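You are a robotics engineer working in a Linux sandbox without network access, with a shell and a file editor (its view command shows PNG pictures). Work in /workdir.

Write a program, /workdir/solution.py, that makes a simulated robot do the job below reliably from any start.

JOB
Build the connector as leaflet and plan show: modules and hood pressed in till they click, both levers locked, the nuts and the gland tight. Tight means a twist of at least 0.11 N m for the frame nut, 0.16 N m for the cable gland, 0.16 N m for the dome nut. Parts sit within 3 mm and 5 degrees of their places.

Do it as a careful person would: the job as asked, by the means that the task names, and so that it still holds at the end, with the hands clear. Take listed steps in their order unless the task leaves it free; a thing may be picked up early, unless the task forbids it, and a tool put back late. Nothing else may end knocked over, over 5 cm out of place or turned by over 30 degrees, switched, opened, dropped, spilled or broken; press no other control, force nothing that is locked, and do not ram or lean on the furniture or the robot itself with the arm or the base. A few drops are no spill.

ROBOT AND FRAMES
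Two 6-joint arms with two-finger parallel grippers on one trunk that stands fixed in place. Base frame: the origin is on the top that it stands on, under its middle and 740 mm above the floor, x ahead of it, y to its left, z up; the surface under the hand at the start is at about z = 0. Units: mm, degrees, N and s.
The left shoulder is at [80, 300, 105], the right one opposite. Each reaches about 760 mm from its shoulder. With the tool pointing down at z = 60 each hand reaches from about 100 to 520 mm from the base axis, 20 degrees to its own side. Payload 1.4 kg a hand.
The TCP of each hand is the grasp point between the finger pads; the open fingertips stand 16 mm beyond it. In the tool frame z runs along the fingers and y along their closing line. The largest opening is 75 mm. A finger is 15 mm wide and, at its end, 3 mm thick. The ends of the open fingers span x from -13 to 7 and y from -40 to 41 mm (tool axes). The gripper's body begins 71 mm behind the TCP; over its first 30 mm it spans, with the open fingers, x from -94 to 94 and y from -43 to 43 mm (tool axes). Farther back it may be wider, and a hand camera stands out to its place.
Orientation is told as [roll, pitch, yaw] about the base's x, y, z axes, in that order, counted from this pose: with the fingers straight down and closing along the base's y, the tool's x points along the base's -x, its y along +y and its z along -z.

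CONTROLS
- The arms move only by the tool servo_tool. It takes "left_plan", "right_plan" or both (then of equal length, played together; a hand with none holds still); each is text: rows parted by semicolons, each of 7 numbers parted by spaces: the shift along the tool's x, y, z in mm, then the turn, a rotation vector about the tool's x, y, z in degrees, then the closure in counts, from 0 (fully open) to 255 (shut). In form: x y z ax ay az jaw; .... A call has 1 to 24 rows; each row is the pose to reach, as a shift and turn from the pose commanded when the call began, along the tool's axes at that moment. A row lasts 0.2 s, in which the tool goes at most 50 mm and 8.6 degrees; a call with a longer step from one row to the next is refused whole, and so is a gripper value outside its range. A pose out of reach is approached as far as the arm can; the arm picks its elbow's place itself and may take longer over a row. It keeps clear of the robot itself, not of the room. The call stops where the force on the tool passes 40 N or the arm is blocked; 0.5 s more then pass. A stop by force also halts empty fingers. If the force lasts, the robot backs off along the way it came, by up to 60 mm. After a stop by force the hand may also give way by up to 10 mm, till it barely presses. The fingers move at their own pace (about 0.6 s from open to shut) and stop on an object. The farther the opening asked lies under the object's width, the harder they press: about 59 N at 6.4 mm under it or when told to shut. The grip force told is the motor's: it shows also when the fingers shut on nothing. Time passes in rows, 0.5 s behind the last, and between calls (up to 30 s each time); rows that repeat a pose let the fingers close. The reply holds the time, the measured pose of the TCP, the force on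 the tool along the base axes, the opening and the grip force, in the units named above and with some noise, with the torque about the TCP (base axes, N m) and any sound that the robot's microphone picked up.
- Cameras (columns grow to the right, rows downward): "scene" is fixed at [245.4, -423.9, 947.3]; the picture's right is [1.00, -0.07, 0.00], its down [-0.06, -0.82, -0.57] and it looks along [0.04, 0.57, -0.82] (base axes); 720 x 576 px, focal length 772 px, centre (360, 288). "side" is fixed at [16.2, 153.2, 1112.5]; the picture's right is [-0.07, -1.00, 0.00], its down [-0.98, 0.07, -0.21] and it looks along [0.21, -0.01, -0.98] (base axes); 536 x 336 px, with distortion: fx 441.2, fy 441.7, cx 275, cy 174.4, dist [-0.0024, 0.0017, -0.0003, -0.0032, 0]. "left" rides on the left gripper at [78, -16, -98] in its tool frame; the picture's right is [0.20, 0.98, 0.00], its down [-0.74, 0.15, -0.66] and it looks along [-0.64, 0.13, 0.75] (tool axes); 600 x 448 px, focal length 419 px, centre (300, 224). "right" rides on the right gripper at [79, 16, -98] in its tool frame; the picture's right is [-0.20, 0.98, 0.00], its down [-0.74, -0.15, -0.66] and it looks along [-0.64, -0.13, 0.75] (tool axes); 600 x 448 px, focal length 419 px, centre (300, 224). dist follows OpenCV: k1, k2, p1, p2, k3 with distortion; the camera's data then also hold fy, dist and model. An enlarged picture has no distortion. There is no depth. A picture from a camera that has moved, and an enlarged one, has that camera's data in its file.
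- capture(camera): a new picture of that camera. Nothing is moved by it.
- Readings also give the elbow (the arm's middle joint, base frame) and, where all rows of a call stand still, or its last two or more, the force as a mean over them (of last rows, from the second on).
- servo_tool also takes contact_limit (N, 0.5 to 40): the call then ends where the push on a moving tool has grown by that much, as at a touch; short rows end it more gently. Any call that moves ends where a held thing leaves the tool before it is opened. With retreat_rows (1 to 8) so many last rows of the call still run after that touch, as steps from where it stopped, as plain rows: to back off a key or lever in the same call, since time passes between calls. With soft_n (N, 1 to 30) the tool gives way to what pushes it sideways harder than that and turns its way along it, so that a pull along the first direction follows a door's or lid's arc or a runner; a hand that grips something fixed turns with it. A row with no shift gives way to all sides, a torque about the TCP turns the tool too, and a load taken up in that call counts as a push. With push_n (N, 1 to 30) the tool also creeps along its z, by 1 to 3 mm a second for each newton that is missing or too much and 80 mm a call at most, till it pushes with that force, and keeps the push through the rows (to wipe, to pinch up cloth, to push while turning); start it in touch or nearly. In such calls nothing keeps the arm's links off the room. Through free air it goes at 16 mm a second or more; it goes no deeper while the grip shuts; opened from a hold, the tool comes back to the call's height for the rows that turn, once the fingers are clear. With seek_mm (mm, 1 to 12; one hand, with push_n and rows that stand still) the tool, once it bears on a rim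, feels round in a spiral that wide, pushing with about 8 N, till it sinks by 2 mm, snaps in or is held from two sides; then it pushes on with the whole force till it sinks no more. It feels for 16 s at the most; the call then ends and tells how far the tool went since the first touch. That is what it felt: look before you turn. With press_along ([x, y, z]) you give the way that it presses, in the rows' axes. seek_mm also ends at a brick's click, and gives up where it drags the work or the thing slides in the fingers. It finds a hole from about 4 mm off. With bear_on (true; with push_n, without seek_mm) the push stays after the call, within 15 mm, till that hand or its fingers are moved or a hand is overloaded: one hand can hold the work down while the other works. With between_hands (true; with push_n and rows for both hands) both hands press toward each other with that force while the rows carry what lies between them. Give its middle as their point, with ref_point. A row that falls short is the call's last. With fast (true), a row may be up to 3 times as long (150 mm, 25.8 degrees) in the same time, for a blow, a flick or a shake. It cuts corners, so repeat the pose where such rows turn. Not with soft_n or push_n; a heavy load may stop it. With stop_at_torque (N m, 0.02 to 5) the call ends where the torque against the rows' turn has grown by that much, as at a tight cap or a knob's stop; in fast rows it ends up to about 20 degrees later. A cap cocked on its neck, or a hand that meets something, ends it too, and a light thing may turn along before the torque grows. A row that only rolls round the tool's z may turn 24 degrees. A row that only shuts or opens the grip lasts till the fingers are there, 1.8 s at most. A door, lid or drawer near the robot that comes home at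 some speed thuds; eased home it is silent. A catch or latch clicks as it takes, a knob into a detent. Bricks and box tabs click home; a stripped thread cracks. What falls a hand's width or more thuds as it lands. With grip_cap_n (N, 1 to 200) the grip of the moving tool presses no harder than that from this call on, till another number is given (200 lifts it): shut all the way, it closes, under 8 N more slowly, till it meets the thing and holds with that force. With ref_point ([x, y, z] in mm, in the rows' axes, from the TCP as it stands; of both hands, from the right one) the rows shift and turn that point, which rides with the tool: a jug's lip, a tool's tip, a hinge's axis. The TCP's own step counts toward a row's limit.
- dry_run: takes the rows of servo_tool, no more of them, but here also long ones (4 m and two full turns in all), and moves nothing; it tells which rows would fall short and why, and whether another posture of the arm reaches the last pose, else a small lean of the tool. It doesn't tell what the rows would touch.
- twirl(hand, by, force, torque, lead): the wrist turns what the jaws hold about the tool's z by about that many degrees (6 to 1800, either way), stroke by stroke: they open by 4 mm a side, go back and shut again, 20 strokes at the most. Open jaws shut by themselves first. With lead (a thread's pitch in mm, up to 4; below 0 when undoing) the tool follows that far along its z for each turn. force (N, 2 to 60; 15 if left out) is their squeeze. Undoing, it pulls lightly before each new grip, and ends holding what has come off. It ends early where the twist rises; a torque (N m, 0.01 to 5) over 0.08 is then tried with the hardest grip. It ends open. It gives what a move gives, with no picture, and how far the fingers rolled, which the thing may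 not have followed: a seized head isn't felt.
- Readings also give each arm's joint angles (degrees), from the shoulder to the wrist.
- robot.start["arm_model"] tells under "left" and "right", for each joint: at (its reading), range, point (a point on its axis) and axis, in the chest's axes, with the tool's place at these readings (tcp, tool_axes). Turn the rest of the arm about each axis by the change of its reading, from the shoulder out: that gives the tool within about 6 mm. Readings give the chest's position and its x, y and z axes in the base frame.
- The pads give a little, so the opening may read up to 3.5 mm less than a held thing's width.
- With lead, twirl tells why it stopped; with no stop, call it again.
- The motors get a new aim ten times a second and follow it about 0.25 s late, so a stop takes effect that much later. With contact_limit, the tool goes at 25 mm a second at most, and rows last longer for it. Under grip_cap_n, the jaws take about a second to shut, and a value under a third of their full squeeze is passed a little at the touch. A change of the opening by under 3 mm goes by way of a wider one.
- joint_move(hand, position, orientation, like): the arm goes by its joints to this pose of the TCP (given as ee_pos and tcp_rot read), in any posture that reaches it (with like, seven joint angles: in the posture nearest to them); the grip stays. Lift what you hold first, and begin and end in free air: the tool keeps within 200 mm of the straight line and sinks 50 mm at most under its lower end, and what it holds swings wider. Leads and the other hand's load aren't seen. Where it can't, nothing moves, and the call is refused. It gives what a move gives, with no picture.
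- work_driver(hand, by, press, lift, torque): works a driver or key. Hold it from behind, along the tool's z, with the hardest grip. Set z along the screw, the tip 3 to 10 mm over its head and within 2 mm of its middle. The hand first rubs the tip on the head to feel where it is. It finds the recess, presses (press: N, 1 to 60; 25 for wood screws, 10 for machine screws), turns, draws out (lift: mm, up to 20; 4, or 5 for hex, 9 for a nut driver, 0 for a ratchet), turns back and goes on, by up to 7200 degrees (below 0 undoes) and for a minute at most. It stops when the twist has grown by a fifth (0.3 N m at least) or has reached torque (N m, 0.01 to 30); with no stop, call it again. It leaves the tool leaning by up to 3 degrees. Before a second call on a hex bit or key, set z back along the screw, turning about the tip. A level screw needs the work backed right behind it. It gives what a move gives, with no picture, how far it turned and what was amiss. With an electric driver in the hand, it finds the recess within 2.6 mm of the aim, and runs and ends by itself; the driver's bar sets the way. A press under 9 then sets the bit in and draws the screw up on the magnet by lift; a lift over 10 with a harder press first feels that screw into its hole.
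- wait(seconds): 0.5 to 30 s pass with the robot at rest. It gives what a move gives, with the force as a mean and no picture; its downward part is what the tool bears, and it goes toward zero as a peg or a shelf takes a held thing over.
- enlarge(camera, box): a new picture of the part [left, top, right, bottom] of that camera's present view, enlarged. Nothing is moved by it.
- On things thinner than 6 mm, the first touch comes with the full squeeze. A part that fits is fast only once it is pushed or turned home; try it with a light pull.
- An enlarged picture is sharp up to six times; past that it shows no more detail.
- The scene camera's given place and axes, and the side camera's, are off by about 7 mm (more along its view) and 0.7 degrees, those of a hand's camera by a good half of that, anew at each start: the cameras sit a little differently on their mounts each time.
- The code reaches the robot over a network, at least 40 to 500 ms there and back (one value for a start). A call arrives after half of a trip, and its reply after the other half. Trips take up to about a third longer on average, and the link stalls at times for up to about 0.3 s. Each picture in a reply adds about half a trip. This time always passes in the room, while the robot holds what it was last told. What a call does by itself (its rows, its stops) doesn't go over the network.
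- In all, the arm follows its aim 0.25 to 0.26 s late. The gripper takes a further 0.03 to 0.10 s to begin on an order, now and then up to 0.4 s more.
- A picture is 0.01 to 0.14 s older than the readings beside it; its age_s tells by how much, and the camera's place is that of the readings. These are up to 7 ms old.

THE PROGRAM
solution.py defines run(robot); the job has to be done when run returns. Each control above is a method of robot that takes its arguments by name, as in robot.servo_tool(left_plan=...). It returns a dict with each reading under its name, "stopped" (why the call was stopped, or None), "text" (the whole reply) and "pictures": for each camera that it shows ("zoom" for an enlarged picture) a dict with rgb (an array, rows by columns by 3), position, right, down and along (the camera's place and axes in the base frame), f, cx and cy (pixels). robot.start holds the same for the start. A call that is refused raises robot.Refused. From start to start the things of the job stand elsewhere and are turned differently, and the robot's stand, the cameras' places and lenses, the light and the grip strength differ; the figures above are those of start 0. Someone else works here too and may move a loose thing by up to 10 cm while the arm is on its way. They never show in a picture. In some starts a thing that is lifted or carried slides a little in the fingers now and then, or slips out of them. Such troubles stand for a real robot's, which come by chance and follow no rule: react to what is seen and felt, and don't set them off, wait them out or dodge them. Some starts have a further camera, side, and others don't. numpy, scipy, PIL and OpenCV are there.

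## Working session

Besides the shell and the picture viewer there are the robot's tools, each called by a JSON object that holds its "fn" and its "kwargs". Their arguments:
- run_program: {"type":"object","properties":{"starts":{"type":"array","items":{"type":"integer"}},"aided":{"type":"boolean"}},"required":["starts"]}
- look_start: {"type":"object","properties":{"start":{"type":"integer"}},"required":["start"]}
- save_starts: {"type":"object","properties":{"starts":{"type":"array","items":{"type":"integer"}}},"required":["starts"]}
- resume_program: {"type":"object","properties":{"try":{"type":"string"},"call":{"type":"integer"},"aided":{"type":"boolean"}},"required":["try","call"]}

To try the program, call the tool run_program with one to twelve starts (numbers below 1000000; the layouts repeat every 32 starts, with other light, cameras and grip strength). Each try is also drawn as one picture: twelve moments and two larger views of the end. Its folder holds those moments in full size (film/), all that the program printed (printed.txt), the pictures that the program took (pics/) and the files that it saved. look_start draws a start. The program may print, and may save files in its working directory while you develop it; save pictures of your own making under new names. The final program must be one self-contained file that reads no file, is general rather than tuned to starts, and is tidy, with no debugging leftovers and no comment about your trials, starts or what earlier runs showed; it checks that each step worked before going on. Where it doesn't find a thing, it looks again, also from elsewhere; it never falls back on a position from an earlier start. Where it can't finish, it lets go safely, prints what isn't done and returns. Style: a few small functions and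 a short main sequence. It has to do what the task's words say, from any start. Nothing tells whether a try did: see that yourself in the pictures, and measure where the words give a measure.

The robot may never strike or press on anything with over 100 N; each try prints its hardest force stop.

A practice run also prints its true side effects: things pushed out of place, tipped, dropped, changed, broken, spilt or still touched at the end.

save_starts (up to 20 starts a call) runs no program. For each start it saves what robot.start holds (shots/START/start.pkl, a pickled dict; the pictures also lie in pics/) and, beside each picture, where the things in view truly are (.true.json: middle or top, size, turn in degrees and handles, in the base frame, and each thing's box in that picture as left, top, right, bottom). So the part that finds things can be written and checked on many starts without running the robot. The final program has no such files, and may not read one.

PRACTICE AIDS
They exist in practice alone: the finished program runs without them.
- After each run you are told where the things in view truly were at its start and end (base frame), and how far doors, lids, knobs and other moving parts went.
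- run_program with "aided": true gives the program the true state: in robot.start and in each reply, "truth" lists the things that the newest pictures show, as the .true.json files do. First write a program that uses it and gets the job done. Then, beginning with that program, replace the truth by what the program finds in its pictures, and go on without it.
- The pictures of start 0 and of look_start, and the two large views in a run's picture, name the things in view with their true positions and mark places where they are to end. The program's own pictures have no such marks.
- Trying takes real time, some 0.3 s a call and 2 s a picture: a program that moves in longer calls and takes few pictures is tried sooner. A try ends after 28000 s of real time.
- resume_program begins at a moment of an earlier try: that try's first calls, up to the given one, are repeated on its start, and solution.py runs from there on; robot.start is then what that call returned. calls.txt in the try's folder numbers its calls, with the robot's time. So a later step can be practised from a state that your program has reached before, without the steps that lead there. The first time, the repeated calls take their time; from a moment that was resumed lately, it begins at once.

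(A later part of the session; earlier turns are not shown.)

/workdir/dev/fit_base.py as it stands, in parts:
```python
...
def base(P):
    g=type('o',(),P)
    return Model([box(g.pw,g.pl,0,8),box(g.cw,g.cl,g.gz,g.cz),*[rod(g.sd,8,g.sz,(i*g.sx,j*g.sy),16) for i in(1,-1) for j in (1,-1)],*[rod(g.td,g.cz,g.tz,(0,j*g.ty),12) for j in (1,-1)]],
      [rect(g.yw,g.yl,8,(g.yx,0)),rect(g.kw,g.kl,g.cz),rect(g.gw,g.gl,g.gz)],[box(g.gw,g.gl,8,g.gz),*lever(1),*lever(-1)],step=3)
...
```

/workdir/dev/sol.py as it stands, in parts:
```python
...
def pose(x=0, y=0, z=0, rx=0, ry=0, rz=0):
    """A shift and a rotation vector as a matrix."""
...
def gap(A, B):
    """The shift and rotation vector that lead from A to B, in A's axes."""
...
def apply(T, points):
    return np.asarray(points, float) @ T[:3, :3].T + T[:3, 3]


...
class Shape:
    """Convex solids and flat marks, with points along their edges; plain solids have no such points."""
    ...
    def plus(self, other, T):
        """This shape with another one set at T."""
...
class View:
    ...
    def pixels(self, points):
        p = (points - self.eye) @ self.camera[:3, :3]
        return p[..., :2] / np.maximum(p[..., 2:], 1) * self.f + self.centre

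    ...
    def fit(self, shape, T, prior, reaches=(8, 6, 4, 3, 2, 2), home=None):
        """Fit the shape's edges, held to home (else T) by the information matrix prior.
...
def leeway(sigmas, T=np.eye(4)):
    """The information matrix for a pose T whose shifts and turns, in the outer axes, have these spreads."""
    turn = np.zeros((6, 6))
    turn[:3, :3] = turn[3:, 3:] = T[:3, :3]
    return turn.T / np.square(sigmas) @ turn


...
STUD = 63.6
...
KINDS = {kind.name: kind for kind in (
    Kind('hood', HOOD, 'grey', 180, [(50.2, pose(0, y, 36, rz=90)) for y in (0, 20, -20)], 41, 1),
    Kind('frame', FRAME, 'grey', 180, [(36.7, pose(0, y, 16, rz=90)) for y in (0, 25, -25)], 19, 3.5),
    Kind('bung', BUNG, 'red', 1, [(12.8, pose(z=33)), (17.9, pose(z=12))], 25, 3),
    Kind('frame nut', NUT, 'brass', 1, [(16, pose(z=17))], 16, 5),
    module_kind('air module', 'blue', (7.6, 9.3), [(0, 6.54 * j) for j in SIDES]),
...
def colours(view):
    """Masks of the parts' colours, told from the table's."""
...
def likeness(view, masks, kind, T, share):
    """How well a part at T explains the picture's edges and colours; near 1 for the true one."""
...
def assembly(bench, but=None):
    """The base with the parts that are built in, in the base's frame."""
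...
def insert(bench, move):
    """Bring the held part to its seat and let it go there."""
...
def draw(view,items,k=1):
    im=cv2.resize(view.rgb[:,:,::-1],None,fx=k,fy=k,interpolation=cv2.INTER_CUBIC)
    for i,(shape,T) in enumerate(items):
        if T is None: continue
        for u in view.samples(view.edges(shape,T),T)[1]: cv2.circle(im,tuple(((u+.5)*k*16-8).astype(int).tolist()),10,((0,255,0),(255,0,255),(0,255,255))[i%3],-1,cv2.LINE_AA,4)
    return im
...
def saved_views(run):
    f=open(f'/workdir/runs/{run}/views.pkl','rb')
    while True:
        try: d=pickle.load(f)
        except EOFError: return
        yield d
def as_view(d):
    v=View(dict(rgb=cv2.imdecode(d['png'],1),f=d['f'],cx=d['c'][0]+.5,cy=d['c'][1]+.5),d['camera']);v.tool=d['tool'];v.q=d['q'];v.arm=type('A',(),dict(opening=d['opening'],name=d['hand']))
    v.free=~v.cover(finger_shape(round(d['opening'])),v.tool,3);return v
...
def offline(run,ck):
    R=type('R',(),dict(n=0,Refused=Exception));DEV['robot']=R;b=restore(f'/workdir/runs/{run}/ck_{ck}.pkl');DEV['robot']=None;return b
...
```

```bash
cd /workdir && cat > /tmp/s.py <<'E'
import sys;sys.path.insert(0,'/workdir/dev')
from sol import *
run='045_start69';b=offline(run,'01');K=KINDS['frame nut'];V=[d for d in saved_views(run) if d['n'] in(177,204,207,306)];tiles=[]
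for w,d in zip(V[::2],V[1::2]):
    v=as_view(d);v.arm=[a for a in b.arms if a.name==d['hand']][0];base=w['poses'][0];v.hiders=Shape().plus(assembly(b),base);home=base@pose(0,STUD,70);M=colours(v)
    print(d['n'],v.f,norm(v.eye-home[:3,3]))
    for sg in((0.6,0.6,3,1,1,5),(1.5,1.5,3,1.5,1.5,5)):
      o=[]
      for z in range(0,11,2):
        T,share,_=v.fit(K.shape,home@pose(z=z),leeway(sg,home),(10,7,5,3,2,2));o.append('%s %.2f/%.2f'%(gap(home,T)[:3].round(1),share,likeness(v,M,K,T,share)))
      print('   ',' '.join(o))
    u=v.pixels(apply(home,(0,0,15))).astype(int);k=4;im=draw(v,[(K.shape,d['poses'][0])],k);im0=draw(v,[],k);tiles.append(np.vstack([x[k*(u[1]-48):k*(u[1]+48),k*(u[0]-48):k*(u[0]+48)] for x in(im,im0)]))
cv2.imwrite('pics/m.png',np.hstack(tiles))
E
python3 /tmp/s.py
```

```text
177 419.0 184.01015256363664
    [ 0.   0.  -0.3] 0.20/0.25 [0.2 0.1 2.8] 0.15/0.17 [0.3 0.2 4.5] 0.18/0.22 [0.3 0.3 5.5] 0.20/0.25 [0.2 0.3 7.5] 0.18/0.22 [0.1 0.1 9.5] 0.14/0.15
    [ 0.4  0.6 -0.7] 0.23/0.28 [1.  0.4 3.3] 0.22/0.26 [2.  0.2 4.7] 0.58/0.77 [1.8 0.5 5.5] 0.56/0.74 [1.5 0.9 6.4] 0.54/0.71 [0.3 0.3 9.8] 0.15/0.17
204 419.0 180.3231425397259
    [0.2 0.1 0.9] 0.19/0.22 [0.3 0.1 3.2] 0.21/0.26 [0.2 0.1 4. ] 0.18/0.23 [0.9 0.6 5. ] 0.49/0.66 [-0.2 -0.1  7.1] 0.19/0.22 [-0.1 -0.   9.6] 0.13/0.13
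    [1.1 0.5 0.6] 0.27/0.32 [1.5 0.1 2.5] 0.37/0.47 [ 1.8 -0.1  4.2] 0.57/0.76 [1.6 0.2 4.4] 0.56/0.75 [1.4 0.4 4.6] 0.55/0.74 [ 1.2  0.7 10. ] 0.20/0.22
207 506.8 186.43580784226393
    [ 0.2  0.2 -0.8] 0.24/0.26 [0.2 0.1 2.4] 0.24/0.27 [0.4 0.1 4.6] 0.50/0.64 [0.4 0.2 4.8] 0.49/0.63 [0.3 0.2 7.5] 0.21/0.21 [ 0.2  0.2 10.1] 0.17/0.17
    [ 0.2  0.2 -0.7] 0.24/0.26 [0.7 0.2 2.1] 0.28/0.32 [ 1.  -0.4  3.8] 0.52/0.68 [ 0.8 -0.1  4.3] 0.50/0.65 [0.5 0.2 5.2] 0.48/0.62 [ 0.5  0.1 10. ] 0.18/0.18
306 503.2 185.6070158527923
    [ 0.  0. -0.] 0.14/0.16 [0.1 0.1 1.3] 0.15/0.17 [-0.1 -0.1  3.9] 0.14/0.15 [-0.   0.1  5.3] 0.17/0.17 [0.  0.1 7.2] 0.10/0.10 [ 0.1  0.1 10.3] 0.11/0.10
    [1.9 0.2 0.2] 0.56/0.72 [1.7 0.4 0.7] 0.54/0.69 [-0.1  0.1  3.5] 0.13/0.14 [-0.2  0.3  5.6] 0.17/0.17 [0.3 0.2 7.4] 0.13/0.12 [ 0.6  0.2 10.4] 0.14/0.12
```

View /workdir/pics/m.png

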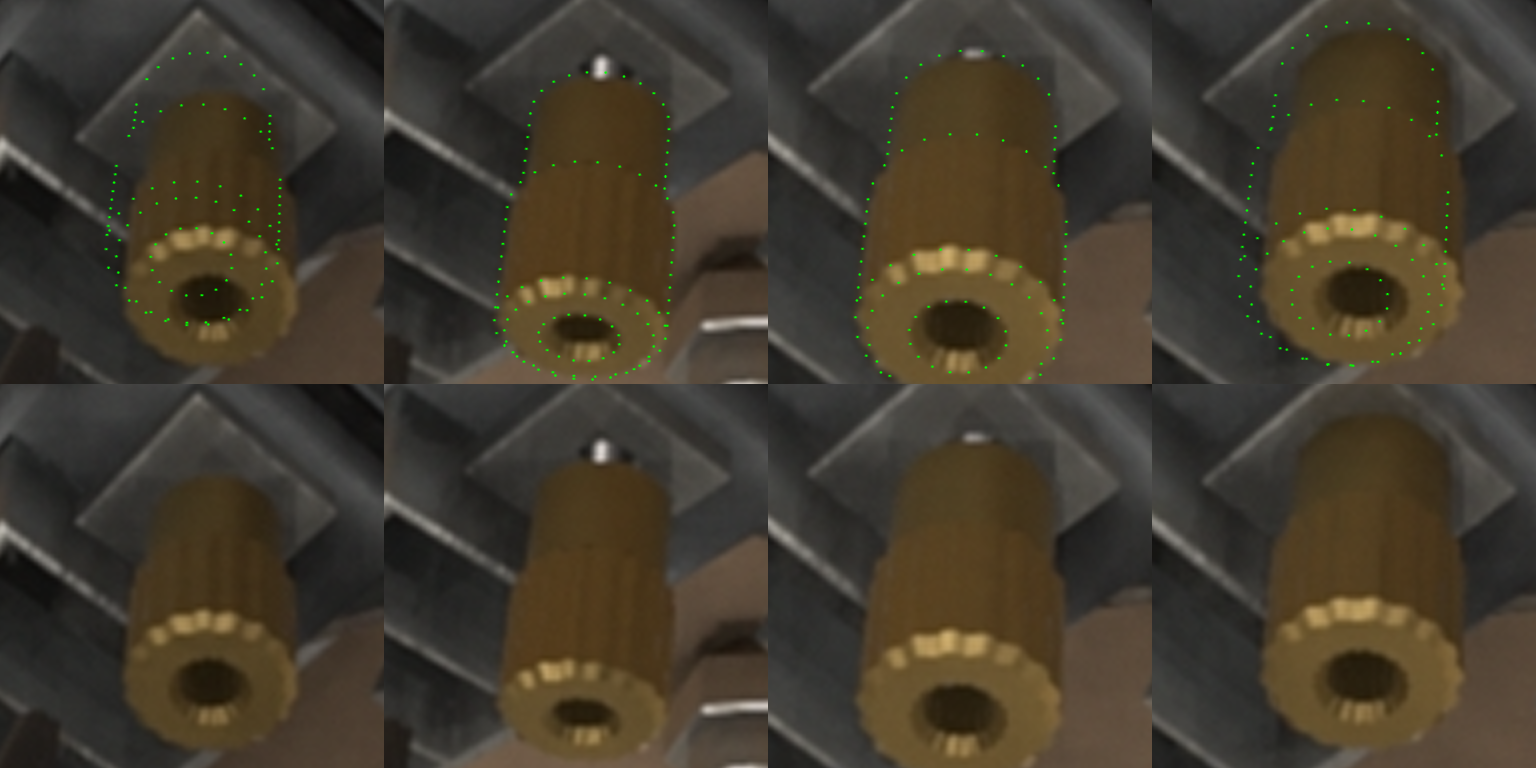

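```bash
cd /workdir; ls; wc -l src/*; cat src/h_build.py
```

```text
build.py
dev
kin0.py
pics
runs
shots
solution.py
src
src_041
src_043
src_old
start0
summ.py
summ2.py
truth_all.pkl
  167 src/a_geometry.py
  147 src/b_view.py
  137 src/c_shapes.py
  217 src/d_arm.py
  268 src/e_bench.py
  323 src/f_survey.py
  218 src/g_handle.py
  371 src/h_build.py
 1848 total
# ---------------------------------------------------------------- building in

def assembly(bench, but=None):
    """The base with the parts that are built in, in the base's frame."""
    shape = bench.base.shape
    for part in bench.parts:
        if part.seat is not None and part is not but:
            shape = shape.plus(part.shape, part.seat)
    return shape


def look_at_work(bench, view, but=None):
    """The base's pose as this view shows it, which makes up for what is left of the arm's errors."""
    work = assembly(bench, but)
    T, share, _ = view.fit(work, bench.base.pose, leeway((3, 3, 2, 0.6, 0.6, 0.6)), (12, 8, 6, 4, 3, 2, 2))
    note('work', share, gap(bench.base.pose, T))
    show('work', view, (work, T))
    if share < 0.25:
        raise Trouble('the work cannot be made out')
    return T


def line_up(bench, arm, seat):
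    """Look at the held part and at the work; give the part's pose at its seat."""
    part = arm.load
    view = arm.look(apply(bench.base.pose @ seat, part.kind.middle + (0, 0, 10)), max(75, part.kind.radius + 25))
    look_at_load(view)
    check_room(bench, arm, pose(z=part.kind.release) @ bench.base.pose @ seat)
    return look_at_work(bench, view) @ seat


def line_up_hood(bench, arm, seat):
    """The hood hides the work, so it is held to either side while looking."""
    above, home, shifts = arm.tool(), bench.base.pose @ seat, []
    for side in SIDES:
        aside = pose(*70 * side * home[:3, 0]) @ above
        if spare(arm.joints(aside)) > 1 and bench.clearance(arm, arm.joints(aside), bench.obstacles()) > 8:
            arm.line(aside)
            shifts.append(gap(home, line_up(bench, arm, seat)))
    return home @ pose(*np.mean(shifts, 0)) if shifts else line_up(bench, arm, seat)


def lower(arm, home):
    """Lower the held part from just above the work to its release height; tell whether it got there."""
    kind, T = arm.load.kind, home @ inv(arm.load.in_hand)

    def height():
        return (inv(home) @ arm.tool() @ arm.load.in_hand)[2, 3]

    arm.settle(pose(z=kind.clear) @ T, 0.5)
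    for z in np.linspace(kind.clear, kind.release - 2, int((kind.clear - kind.release) / 7) + 2)[1:]:
        if height() > z:
            arm.line(pose(z=z) @ T, 40)
        note('lower', z, height(), gap(home, arm.tool() @ arm.load.in_hand), arm.force)
        if height() > z + 4:
            arm.anchor()
            arm.drive([arm.aim] * 3, push_n=6, seek_mm=4, press_along=(-arm.tool()[2, :3]).round(3).tolist())
            note('seek', height(), gap(home, arm.tool() @ arm.load.in_hand), arm.force)
            if height() > z + 5:
                return False
            T = pose(z=-height()) @ arm.tool()
    return True


def insert(bench, move):
    """Bring the held part to its seat and let it go there."""
    arm, part = move.arm, move.part
    seat = inv(bench.base.pose) @ pose(z=-part.kind.release) @ move.goal
    bench.go(arm, arm.joints(pose(z=part.kind.clear + 20) @ bench.base.pose @ seat @ inv(part.in_hand)))
    bench.listen()
    for _ in range(3):
        if part.name == 'hood':
            home = line_up_hood(bench, arm, seat)
            arm.settle(pose(z=part.kind.clear + 12) @ home @ inv(part.in_hand), 2)
        else:
            arm.settle(pose(z=part.kind.clear + 2) @ line_up(bench, arm, seat) @ inv(part.in_hand), 1, 3)
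            home = line_up(bench, arm, seat)
        if lower(arm, home):
            release(arm)
            part.seat, part.pose = seat, bench.base.pose @ seat
            return
        arm.line(pose(z=part.kind.clear + 20) @ home @ inv(part.in_hand))
    raise Trouble(f'the {part.name} does not go in')


def look_at_seated(bench, arm, part):
    """Measure a part that is built in; give the pose of its seat and how far above that it stands."""
    kind = part.kind
    view = arm.look(apply(part.pose, kind.middle), max(75, kind.radius + 25))
    view.hiders = Shape().plus(part.shape, part.pose)
    base = look_at_work(bench, view, part)
    view.hiders, home = Shape().plus(assembly(bench, part), base), base @ part.seat
    guesses = [home @ pose(z=z, rz=yaw) for z in range(0, int(kind.release) + 6, 2)
               for yaw in (range(0, 60, 10) if kind.period == 60 else (0,))]
    score, T = best_match(view, kind, guesses, (0.6, 0.6, 3, 1, 1, 5), twins=False)
    note('seated', part.name, score, gap(home, T))
    show('seated', view, (part.shape, T))
    if score < 0.3 or gap(home, T)[2] > kind.release + (0 if part.name in ('frame', 'bung') else 5):
        lose(part, 'is not in its place')
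    if kind.period == 60:
        part.seat = part.seat @ pose(rz=gap(home, T)[5])
    return home, gap(home, T)[2]


def next_move(bench, part, seat, patient):
    """The next move that brings a part toward its seat, and whether it is the last one."""
    kind = part.kind
    move = plan_move(bench, part, [pose(z=kind.release) @ bench.base.pose @ seat], kind.clear + 20 - kind.release)
    if move is None or patient and slant(move.goal @ move.grasp) > 30:
        hop = plan_hop(bench, part) or not move and plan_room(bench, part)
        if hop:
            return hop, False
    if move is None:
        lose(part, 'cannot be got at')
    return move, True


def place(bench, name, seat):
    """Build a part of this name in, by way of the table where it cannot be done at once."""
    for hops in range(10):
        search(bench)
        parts = [part for part in bench.parts if part.name == name and part.seat is None]
        part = max(parts, key=lambda part: part.pose[2, 2] - norm(part.pose[:3, 3] - bench.base.pose[:3, 3]) / 999)
        move, last = next_move(bench, part, seat, hops < 3)
        note('move', name, last, move.part.name, move.arm.name, move.jaws, slant(move.part.pose @ move.grasp), slant(move.goal @ move.grasp), move.goal[:3, 3])
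        if not take(bench, move):
            continue
        if last:
            insert(bench, move)
            look_at_seated(bench, move.arm, part)
            return part
        set_down(bench, move)
    raise Trouble(f'the {name} could not be brought within reach')


def hover(bench, arm, T, width):
    """Go to a place behind the tool pose T, leaning where the arm cannot get straight above it."""
    obstacles = bench.obstacles()
    poses = [T @ about((0, 0, 8), pose(rz=way)[:3, 0] * lean) @ pose(z=-HOVER)
             for lean, way in product((0, 8, 16, 24, 32), range(0, 360, 45))]
    _, back = best_of((strain(arm, back), back) for back in poses if strain(arm, back) < np.inf
                      and bench.clearance(arm, arm.joints(back), obstacles, width, PARKED) > 6)
    if back is None:
        raise Trouble(f'the {arm.name} arm cannot get above the work')
    bench.call_up(arm)
    if norm(gap(arm.tool(), back)[:3]) > 60 or np.abs(arm.joints(back) - arm.q).max() > 45:
        arm.set_jaws(width)
        bench.go(arm, arm.joints(back))
    else:
        arm.line(back)
        arm.set_jaws(width)
    return back


def press_home(bench, part):
    """Press on a part's top with both fingertips till it clicks; leaning fingers do so with their lower corners."""
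    (width, step), obstacles = (29, 90) if part.name == 'hood' else (14, 180), bench.obstacles(part)
    tops = [part.pose @ pose(z=2 * part.kind.middle[2] + 2, rz=yaw) @ leaning(lean, 0) @ pose(5 * np.sign(lean))
            for yaw, lean in product(range(0, 360, step), (0, 9, -9, 18, -18, 27, -27, 36, -36))]
    cost, arm, top = best_of((effort(bench, arm, T, (width, width), 15, obstacles) + slant(T) / 10
                              + (arm is not bench.busy), arm, T) for arm, T in product(bench.able(), tops))
    if cost == np.inf:
        raise Trouble(f'the fingers cannot get on the {part.name}')
    for force in (18, 23, 28):
        if not bench.heard('snap'):
            back = hover(bench, arm, pose(z=10) @ top, width + 36)
            T = look_at_seated(bench, arm, part)[0] @ inv(part.pose) @ top
            arm.set_jaws(width)
            arm.settle(pose(z=part.kind.release + 4) @ T, 0.8, 3)
            arm.press(pose(z=-2) @ T, force)
            arm.line(back)
    if not bench.heard('snap'):
        raise Trouble(f'the {part.name} does not click in')


# ---------------------------------------------------------------- screwing and locking

THREADS = {'frame nut': (0.8, 16, 22), 'gland': (1.5, 31.5, 19), 'dome nut': (1.5, 36, 14)}  # pitch, grip's width and height


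def widest_arc(bench, part, width, height):
    """The arm that can make the longest clockwise stroke on a part, and the tool's poses in the part's frame."""
    obstacles, best = bench.obstacles(part), (-5, None, None)
    for lean, arm in product((0, 8, -8, 16, -16), bench.able()):
        arc, cost = [], abs(lean) / 2 + 3 * (arm is not bench.busy)
        for turn in range(0, -600, -8) if cost - 26 < best[0] else ():
            G = pose(z=height, rz=turn) @ leaning(lean)
            low, high = (arm.joints(pose(z=z) @ part.pose @ G) for z in (0, part.kind.release))
            free = min(spare(low), spare(high)) > 2 and bench.clearance(arm, low, obstacles, width + 16, PARKED) > 1.5
            arc = arc[-25:] + [(G, low[5])] if free else []
            if arc:
                best = best_of([best, (cost - len(arc) + abs(arc[0][1] + low[5]) / 200, arm, [G for G, _ in arc])])
    if best[1] is None:
        raise Trouble(f'there is no room to turn the {part.name}')
    return best[1:]


def nearest(arm, poses):
    return int(np.argmin([norm(gap(arm.tool(), T)[3:]) for T in poses]))


def stroke(arm, poses, width):
    """Take a new grip and turn along the poses; give how far it turned, and whether the twist stopped it for good."""
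    arm.trace(poses[nearest(arm, poses)::-1])
    arm.settle(poses[0], 1, 2)
    arm.set_jaws(0)
    note('grip', arm.opening, gap(arm.tool(), poses[0]))
    at = short = 0
    while at < len(poses) - 3 and short < 2:
        before = arm.tool()
        free = arm.trace([pose(z=-1.5) @ T for T in poses[at + 1:]], stop_at_torque=0.28)
        note('stroke', norm(gap(before, arm.tool())[3:]), free)
        short = short + 1 if not free and norm(gap(before, arm.tool())[3:]) < 15 else 0
        at = len(poses) - 1 if free else nearest(arm, poses)
    arm.set_jaws(width + 16)
    return 8 * at, short == 2


def screw(bench, part):
    """Turn a part down its thread till the twist stops it at its seat."""
    pitch, width, height = THREADS[part.name]
    arm, arc = widest_arc(bench, part, width, height)
    note('arc', arm.name, len(arc))
    tight = False
    for rounds in range(5):
        back = hover(bench, arm, part.pose @ arc[len(arc) // 2], width + 30)
        home, above = look_at_seated(bench, arm, part)
        if above < 1.8 and (tight or rounds > 1):  # pads that slip twist it harder than the stop does
            return
        home, turned = pose(*home[:3, 3] - part.pose[:3, 3]) @ part.pose, 0
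        arm.set_jaws(width + 16)
        arm.line(home @ pose(z=max(above, 0)) @ arc[len(arc) // 2])
        while True:
            poses = [home @ pose(z=max(0, above - pitch * turned / 360)) @ G for G in arc]
            by, tight = stroke(arm, poses, width)
            turned += by + 1
            if tight or turned > 360 * (above / pitch + 1.5):
                break
        note('screwed', turned / 360, tight)
        arm.trace([poses[k] for k in np.linspace(nearest(arm, poses), len(arc) // 2, 14).round().astype(int)])
        arm.line(back)
    raise Trouble(f'the {part.name} does not screw down')


def look_at_lever(bench, side):
    """Measure, from beside it, how far the lever on that side is raised."""
    for way in (-1, 1, -0.5):
        view = view_of(bench, apply(bench.base.pose, (0, 85 * side, 55)), (230, 290),
                       bench.base.pose[:3, :3] @ unit(np.array([way, 0.5 * side, 0.9])))
        if view is not None:
            base = look_at_work(bench, view)
            view.hiders = Shape().plus(BASE, base).plus(HOOD, base @ pose(z=58.5))
            fits = [(view.fit(LEVER, base @ lever_pose(side, raised), leeway([0.3] * 6), (3, 2, 2))[1], raised)
                    for raised in np.arange(0, 36, 2.5)]
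            note('lever', side, np.array(fits)[:, 0])
            show('lever', view, (LEVER, base @ lever_pose(side, max(fits)[1])))
            if max(fits)[0] > max(0.25, 1.25 * np.median(fits, 0)[0]):
                bench.raised[side] = max(fits)[1]
                bench.base.shape = base_shape(bench.raised[1], bench.raised[-1])
                return
    raise Trouble('a lever cannot be made out')


def lift(bench, side):
    """Take a lever by its cheeks and lift it till it clicks."""
    def grip(raised):
        return pose(*apply(lever_pose(side, raised), (0, 99, 37)), rz=90 - 90 * side)

    obstacles, first = bench.obstacles(), bench.raised[side]
    holds = [pose(rz=90 * way) @ leaning(lean * way) for lean, way in product((5, 15, 25, 35), SIDES)]
    cost, arm, G = best_of((sum(effort(bench, arm, bench.base.pose @ grip(raised) @ G, (66, 73), 5, obstacles)
                                for raised in (0, 35)) + (arm is not bench.busy), arm, G)
                           for arm, G in product(bench.able(), holds))
    if cost == np.inf:
        raise Trouble('the fingers cannot get at a lever')
    bench.call_up(arm)
    arm.set_jaws(75)
    bench.go(arm, arm.joints(bench.base.pose @ grip(first) @ G @ pose(z=-HOVER)))
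    T = look_at_work(bench, arm.look()) @ grip(first) @ G
    arm.settle(T @ pose(z=-30), 1.5, 3)
    arm.settle(T, 1, 3)
    arm.set_jaws(0)
    arm.anchor()
    base = arm.tool() @ inv(grip(first) @ G)
    for raised in np.arange(first + 8, 85, 6):
        free = arm.follow([arm.joints(base @ grip(raised) @ G)], 40)
        if not free or bench.heard('click') or norm(arm.force) > 30 or arm.opening < 50:
            break
    note('lifted', raised, arm.force, arm.sounds)
    arm.anchor()
    arm.set_jaws(75)
    arm.line(arm.tool() @ pose(z=-HOVER))


def lock(bench, side):
    for _ in range(3):
        bench.listen()
        lift(bench, side)
        look_at_lever(bench, side)
        if bench.raised[side] > (29 if bench.heard('click') else 34):
            return
    raise Trouble('a lever does not lock')


# ---------------------------------------------------------------- the job

MODULES = ('power', 'air', 'signal', 'signal', 'air', 'power')  # in the plan's order
PARTS = ('frame', 'frame nut', 'frame nut', *(f'{sort} module' for sort in MODULES), 'hood', 'gland', 'bung', 'dome nut')


def fit_in(bench, name, seat):
    """Build a part in and make it fast, going on from where an earlier attempt stopped."""
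    there = [part for part in bench.parts if part.seat is not None and norm(part.seat[:3, 3] - seat[:3, 3]) < 1]
    part = there[0] if there else place(bench, name, seat)
    if name in THREADS:
        screw(bench, part)
    elif name == 'hood' or 'module' in name:
        press_home(bench, part)


def steps(bench):
    """The leaflet's steps. The modules go in from the end at which the fingers' wide side passes no neighbour."""
    slots = list(zip('FEDCBA', MODULES, SLOTS))[::-bench.nearest().side]
    nuts = [(f'frame nut {k}', fit_in, 'frame nut', pose(0, side * STUD, 70)) for k, side in enumerate(SIDES, 1)]
    return [('frame', fit_in, 'frame', pose(z=56)), *nuts, *nuts,
            *[(f'module {letter}', fit_in, f'{sort} module', pose(0, y, 60, rz=90)) for letter, sort, y in slots],
            ('hood', fit_in, 'hood', pose(z=58.5)), ('left lever', lock, 1), ('right lever', lock, -1),
            ('gland', fit_in, 'gland', pose(z=115.7)), ('bung', fit_in, 'bung', pose(z=125.7)),
            ('dome nut', fit_in, 'dome nut', pose(z=135.7))]


def persist(bench, action, *arguments):
    """Do a step, and after any trouble recover and try it again."""
    bench.shunned = []
    for left in reversed(range(7)):
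        try:
            recover(bench)
            return action(bench, *arguments)
        except (Trouble, bench.robot.Refused) as trouble:
            print(f'Trouble: {trouble}')
            note('TROUBLE', trouble)
            bench.shunned.append((bench.busy, bench.busy.q))
            if not left:
                raise


def withdraw(bench):
    """Let go of what is held and park both arms."""
    for action in (recover, *[lambda bench, arm=arm: bench.go(arm, PARKED) for arm in bench.arms]):
        try:
            action(bench)
        except (Trouble, bench.robot.Refused) as trouble:
            print(f'Trouble: {trouble}')


def run(robot):
    bench = Bench(robot)
    bench.parts = [Part(KINDS[name]) for name in PARTS]
    todo = [('the whole job',)]
    try:
        survey(bench, calibrate(bench))
        todo = steps(bench)
        while todo:
            checkpoint('%02d' % (17 - len(todo)), bench)
            persist(bench, *todo[0][1:])
            todo.pop(0)
        print('The connector is built.')
    except (Trouble, robot.Refused) as trouble:
        print(f'Not done, as {trouble}: {", ".join(step[0] for step in todo)}.')
    finally:
        withdraw(bench)
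```

```bash
cd /workdir; cat src/g_handle.py
```

```text
# ---------------------------------------------------------------- planning moves

HOVER = 45
NO_WAY = (np.inf, None)
# A move: the tool's pose in the part's frame, the jaws' width on the part and around it, and the part's new pose.
Move = namedtuple('Move', 'arm part grasp jaws goal')


def best_of(entries):
    """The entry whose first item, its cost, is least."""
    return min(entries, key=lambda entry: entry[0], default=NO_WAY)


def leaning(lean, depth=8):
    """The tool at a grip, leaning about the line along which the fingers close, with their tips so far past it."""
    return pose(ry=lean) @ DOWN @ pose(z=depth - 16)


def slant(T):
    """How far the tool at T is from pointing down."""
    return math.degrees(math.acos(max(-1, min(1, -T[2, 2]))))


def strain(arm, T):
    """A cost for holding the tool at T; infinite where it cannot be done."""
    q = arm.joints(T) if slant(T) < 57 else [np.nan]
    return 6 / spare(q) + (abs(q[5]) + abs(q[4] - 90)) / 300 + slant(T) / 40 if spare(q) > 2 else np.inf


def effort(bench, arm, T, jaws, rise, obstacles):
    """A cost for being at T with the fingers around something, and for getting there from behind and from above."""
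    poses, free = (T, T @ pose(z=-HOVER), pose(z=rise) @ T), np.inf
    cost = max(strain(arm, stop) for stop in poses)
    if cost < np.inf:
        low, back, high = map(arm.joints, poses)
        for q, wide in ((low, 1), (low, 0), ((2 * low + back) / 3, 1), (back, 1), (high, 0)):
            free = min(free, bench.clearance(arm, q, obstacles, jaws[wide], PARKED))
            if free < 0.8:
                return np.inf
        hand, links = arm.balls(low, jaws[1])
        cost += max(0, 12 - ball_gap(hand, links[:9])) / 3  # the robot may refuse to fold an arm so far
        cost += 3 * sum(failed is arm and np.abs(q - back).max() < 20 for failed, q in bench.shunned)
    return cost + 5 / free


def easiest(bench, arm, poses, jaws, rise, obstacles):
    """The least effort among the tool poses that strain the arm least, and which of them it is for."""
    strains, best = np.array([strain(arm, T) for T in poses]), NO_WAY
    for rank, k in enumerate(np.argsort(strains)):
        if strains[k] + 0.3 < best[0] and rank < (12 if best[0] < np.inf else 60):
            best = best_of([best, (effort(bench, arm, poses[k], jaws, rise, obstacles), k)])
    return best


def grasps(kind):
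    """All ways to hold a part of this kind, as cost, pose and jaws."""
    for (k, (width, grip)), lean in product(enumerate(kind.grips), range(-180, 180, 9)):
        for depth, slack in ((8, 10), (4, 10), (1, 10), (4, 5), (1, 5)):
            yield (8 - depth) / 3 + (10 - slack) / 2 + 2 * min(k, 2), grip @ leaning(lean, depth), (width, width + slack)


def plan_move(bench, part, goals, rise, *ignored):
    """The best move that takes a part to one of the goals, or None."""
    obstacles, spins, options, best = bench.obstacles(part, *ignored), part.kind.spins, [], NO_WAY
    goals = np.array([goal @ spin for goal, spin in product(goals, spins)]).reshape(-1, 4, 4)
    for arm, (cost, grasp, jaws) in product(bench.able(), grasps(part.kind)):
        if (goals[:, 2] @ grasp[:, 2] < -0.55).any():
            takes = part.pose @ spins @ grasp
            options.append((cost + min(strain(arm, T) for T in takes), cost, arm, grasp, jaws, takes))
    for least, cost, arm, grasp, jaws, takes in sorted(options, key=lambda option: option[0]):
        if least + 1.3 < best[0]:
            take, i = easiest(bench, arm, takes, jaws, HOVER, obstacles)
            if cost + take + 0.7 < best[0]:
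                put, k = easiest(bench, arm, goals @ grasp, jaws, rise, obstacles)
                if cost + take + put < best[0]:
                    best = cost + take + put, Move(arm, part, spins[i] @ grasp, jaws, goals[k] @ inv(spins[i]))
    return best[1]


def roomy_places(bench, part):
    """Free places on the table, within easy reach of the arm that is nearest to the base."""
    cells, foot = apply(bench.base.pose, CELLS), bench.nearest().frames(PARKED)[0, :3, 3]
    room = bench.obstacles(bench.table, part).distance(cells) - part.kind.radius
    merit = np.minimum(room, 70) - np.abs(norm(cells - foot, axis=1) - 330).clip(60) / 3
    merit[(np.abs(CELLS[:, :2]) > (200, 420)).any(1) | (cells[:, 0] < 110) | (room < 20)] = -np.inf
    for _ in range(12):
        if merit.max() > -50:
            yield cells[merit.argmax(), :2]
            merit[norm(cells - cells[merit.argmax()], axis=1) < 70] = -np.inf


def plan_hop(bench, part, *ignored):
    """A move that stands a part on a roomy place, or else lays it there so that it can be stood up; or None."""
    kind, obstacles = part.kind, bench.obstacles(part)
    places = [pose(*at, rz=yaw) for at, yaw in product(roomy_places(bench, part), range(0, 360, 45))]
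    move = plan_move(bench, part, places[::2] + places[1::8], HOVER, *ignored)
    if move is None and part.pose[2, 2] < 0.7:
        width, grip = kind.grips[0]
        raises = [spin @ grip @ leaning(45, 1) for spin in kind.spins]
        goals = [place @ rest for place, rest in product(places, kind.rests[1::2]) if any(
            effort(bench, arm, place @ rest @ G, (width, width + 10), HOVER, obstacles) < 6
            for arm, G in product(bench.able(), raises))]
        move = plan_move(bench, part, goals, HOVER, *ignored)
    return move


def plan_room(bench, part):
    """A move that takes away a neighbour that keeps the fingers from a part, or None."""
    near = sorted((other for other in bench.parts if other is not part and other.seat is None),
                  key=lambda other: norm(other.pose[:3, 3] - part.pose[:3, 3]) - other.kind.radius)[:3]
    for others in ([near[:1], near[1:2], near[2:], near] if near else ()):
        if plan_hop(bench, part, *others):
            return next(filter(None, (plan_hop(bench, other) for other in others)), None)


# ---------------------------------------------------------------- taking and carrying

def lose(part, why):
    part.last, part.pose, part.seat = part.pose, None, None
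    raise Trouble(f'the {part.name} {why}')


def look_at_part(bench, arm, part):
    """Measure a part on the table anew; tell whether it lies as was thought."""
    view = arm.look(apply(part.pose, part.kind.middle), part.kind.radius + 25)
    view.hiders = bench.obstacles(part)
    score, T = best_match(view, part.kind, [part.pose, view.slide(part.shape, part.pose, 9)[1]], (5, 5, 2, 1.5, 1.5, 6))
    note('part', part.name, score, gap(part.pose, T))
    show('part', view, (part.shape, T))
    if score < 0.35:
        lose(part, 'is not where it was')
    change, part.pose = gap(part.pose, T), T
    return norm(change[:3]) < 8 and norm(change[3:]) < 8


def take(bench, move):
    """Pick a part up; tell whether that was done, or whether the move has to be planned anew."""
    arm, part, (width, opened) = move.arm, move.part, move.jaws
    bench.call_up(arm)
    arm.set_jaws(width + 36)
    bench.go(arm, arm.joints(part.pose @ move.grasp @ pose(z=-HOVER)))
    if not look_at_part(bench, arm, part):
        return False
    arm.set_jaws(opened)
    T = part.pose @ move.grasp
    arm.settle(T @ pose(z=5 - HOVER), 2)
    arm.settle(T @ pose(z=-20), 1, 2)
    arm.settle(T, 0.7, 4)
    arm.settle(T, 2.2, 3)
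    x, _, z, _, tilt, _ = miss = gap(T, arm.tool())
    note('grasp miss', miss, arm.force)
    if norm(miss[:3]) < 3.5:
        arm.set_jaws(0)
    note('gripped', arm.opening, width, gap(T, arm.tool()), arm.force)
    if abs(arm.opening - width + 1) > 3.8:
        arm.set_jaws(opened)
        arm.line(T @ pose(z=-HOVER))
        lose(part, 'was missed')
    part.in_hand, part.taken, arm.load = inv(move.grasp @ pose(x, 0, z, ry=tilt)), T, part
    arm.line(pose(z=HOVER) @ T)
    return True


def look_at_load(view):
    """Measure how the part sits in the fingers, where it may have slid or swung."""
    arm, part, sigmas = view.arm, view.arm.load, (2, 0.5, 1.5, 1, 3, 1)
    view.hiders, held = Shape().plus(finger_shape(round(arm.opening + 1)), view.tool), part.in_hand
    for slides, tilts in (((0, -2, 3, 6, 9), (0, -6, 6)), (range(-3, 19, 4), range(-32, 33, 8))):
        guesses = [pose(z=-slide) @ view.tool @ about((0, 0, 8), (0, tilt, 0)) @ held
                   for slide, tilt in [(0, 0), *product(slides, tilts)]]
        score, T = best_match(view, part.kind, guesses, sigmas, view.tool)
        if score > 0.45:
            break
    note('load', part.name, score, gap(view.tool @ part.in_hand, T), arm.opening)
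    show('load', view, (part.shape, T))
    if score < 0.22 or arm.opening < 5:
        raise Trouble(f'the {part.name} has slipped')
    view.hiders, part.in_hand = Shape().plus(part.shape, T), inv(view.tool) @ T


def check_room(bench, arm, goal):
    """Make sure that the hand can bring the part to the goal as it is held now."""
    T = goal @ inv(arm.load.in_hand)
    if strain(arm, T) == np.inf or bench.clearance(arm, arm.joints(T), bench.obstacles()) < -1:
        raise Trouble(f'the {arm.load.name} has shifted in the fingers')


def release(arm):
    """Open the fingers where they are and draw them back."""
    part, arm.load = arm.load, None
    part.pose = arm.tool() @ part.in_hand
    arm.set_jaws(arm.opening + 11)
    arm.line(arm.tool() @ pose(z=-HOVER))


def set_down(bench, move):
    arm, part = move.arm, move.part
    bench.go(arm, arm.joints(pose(z=HOVER) @ move.goal @ inv(part.in_hand)))
    look_at_load(arm.look(apply(arm.tool() @ part.in_hand, part.kind.middle), part.kind.radius + 25))
    check_room(bench, arm, move.goal)
    T = move.goal @ inv(part.in_hand)
    arm.settle(pose(z=8) @ T, 1.5, 3)
    arm.line(pose(z=-2) @ T, 40)
    release(arm)
    part.pose = move.goal


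def recover(bench):
    """After some trouble: put a held part back where it was taken, or count it lost, and draw the hand back."""
    arm = bench.busy
    if arm and arm.load and arm.opening > 5:
        bench.go(arm, arm.joints(pose(z=HOVER) @ arm.load.taken))
        if arm.opening > 5:
            arm.line(arm.load.taken, 40, contact_limit=12)
            release(arm)
    if arm and arm.load:
        part, arm.load = arm.load, None
        part.last, part.pose = arm.tool(), None
```

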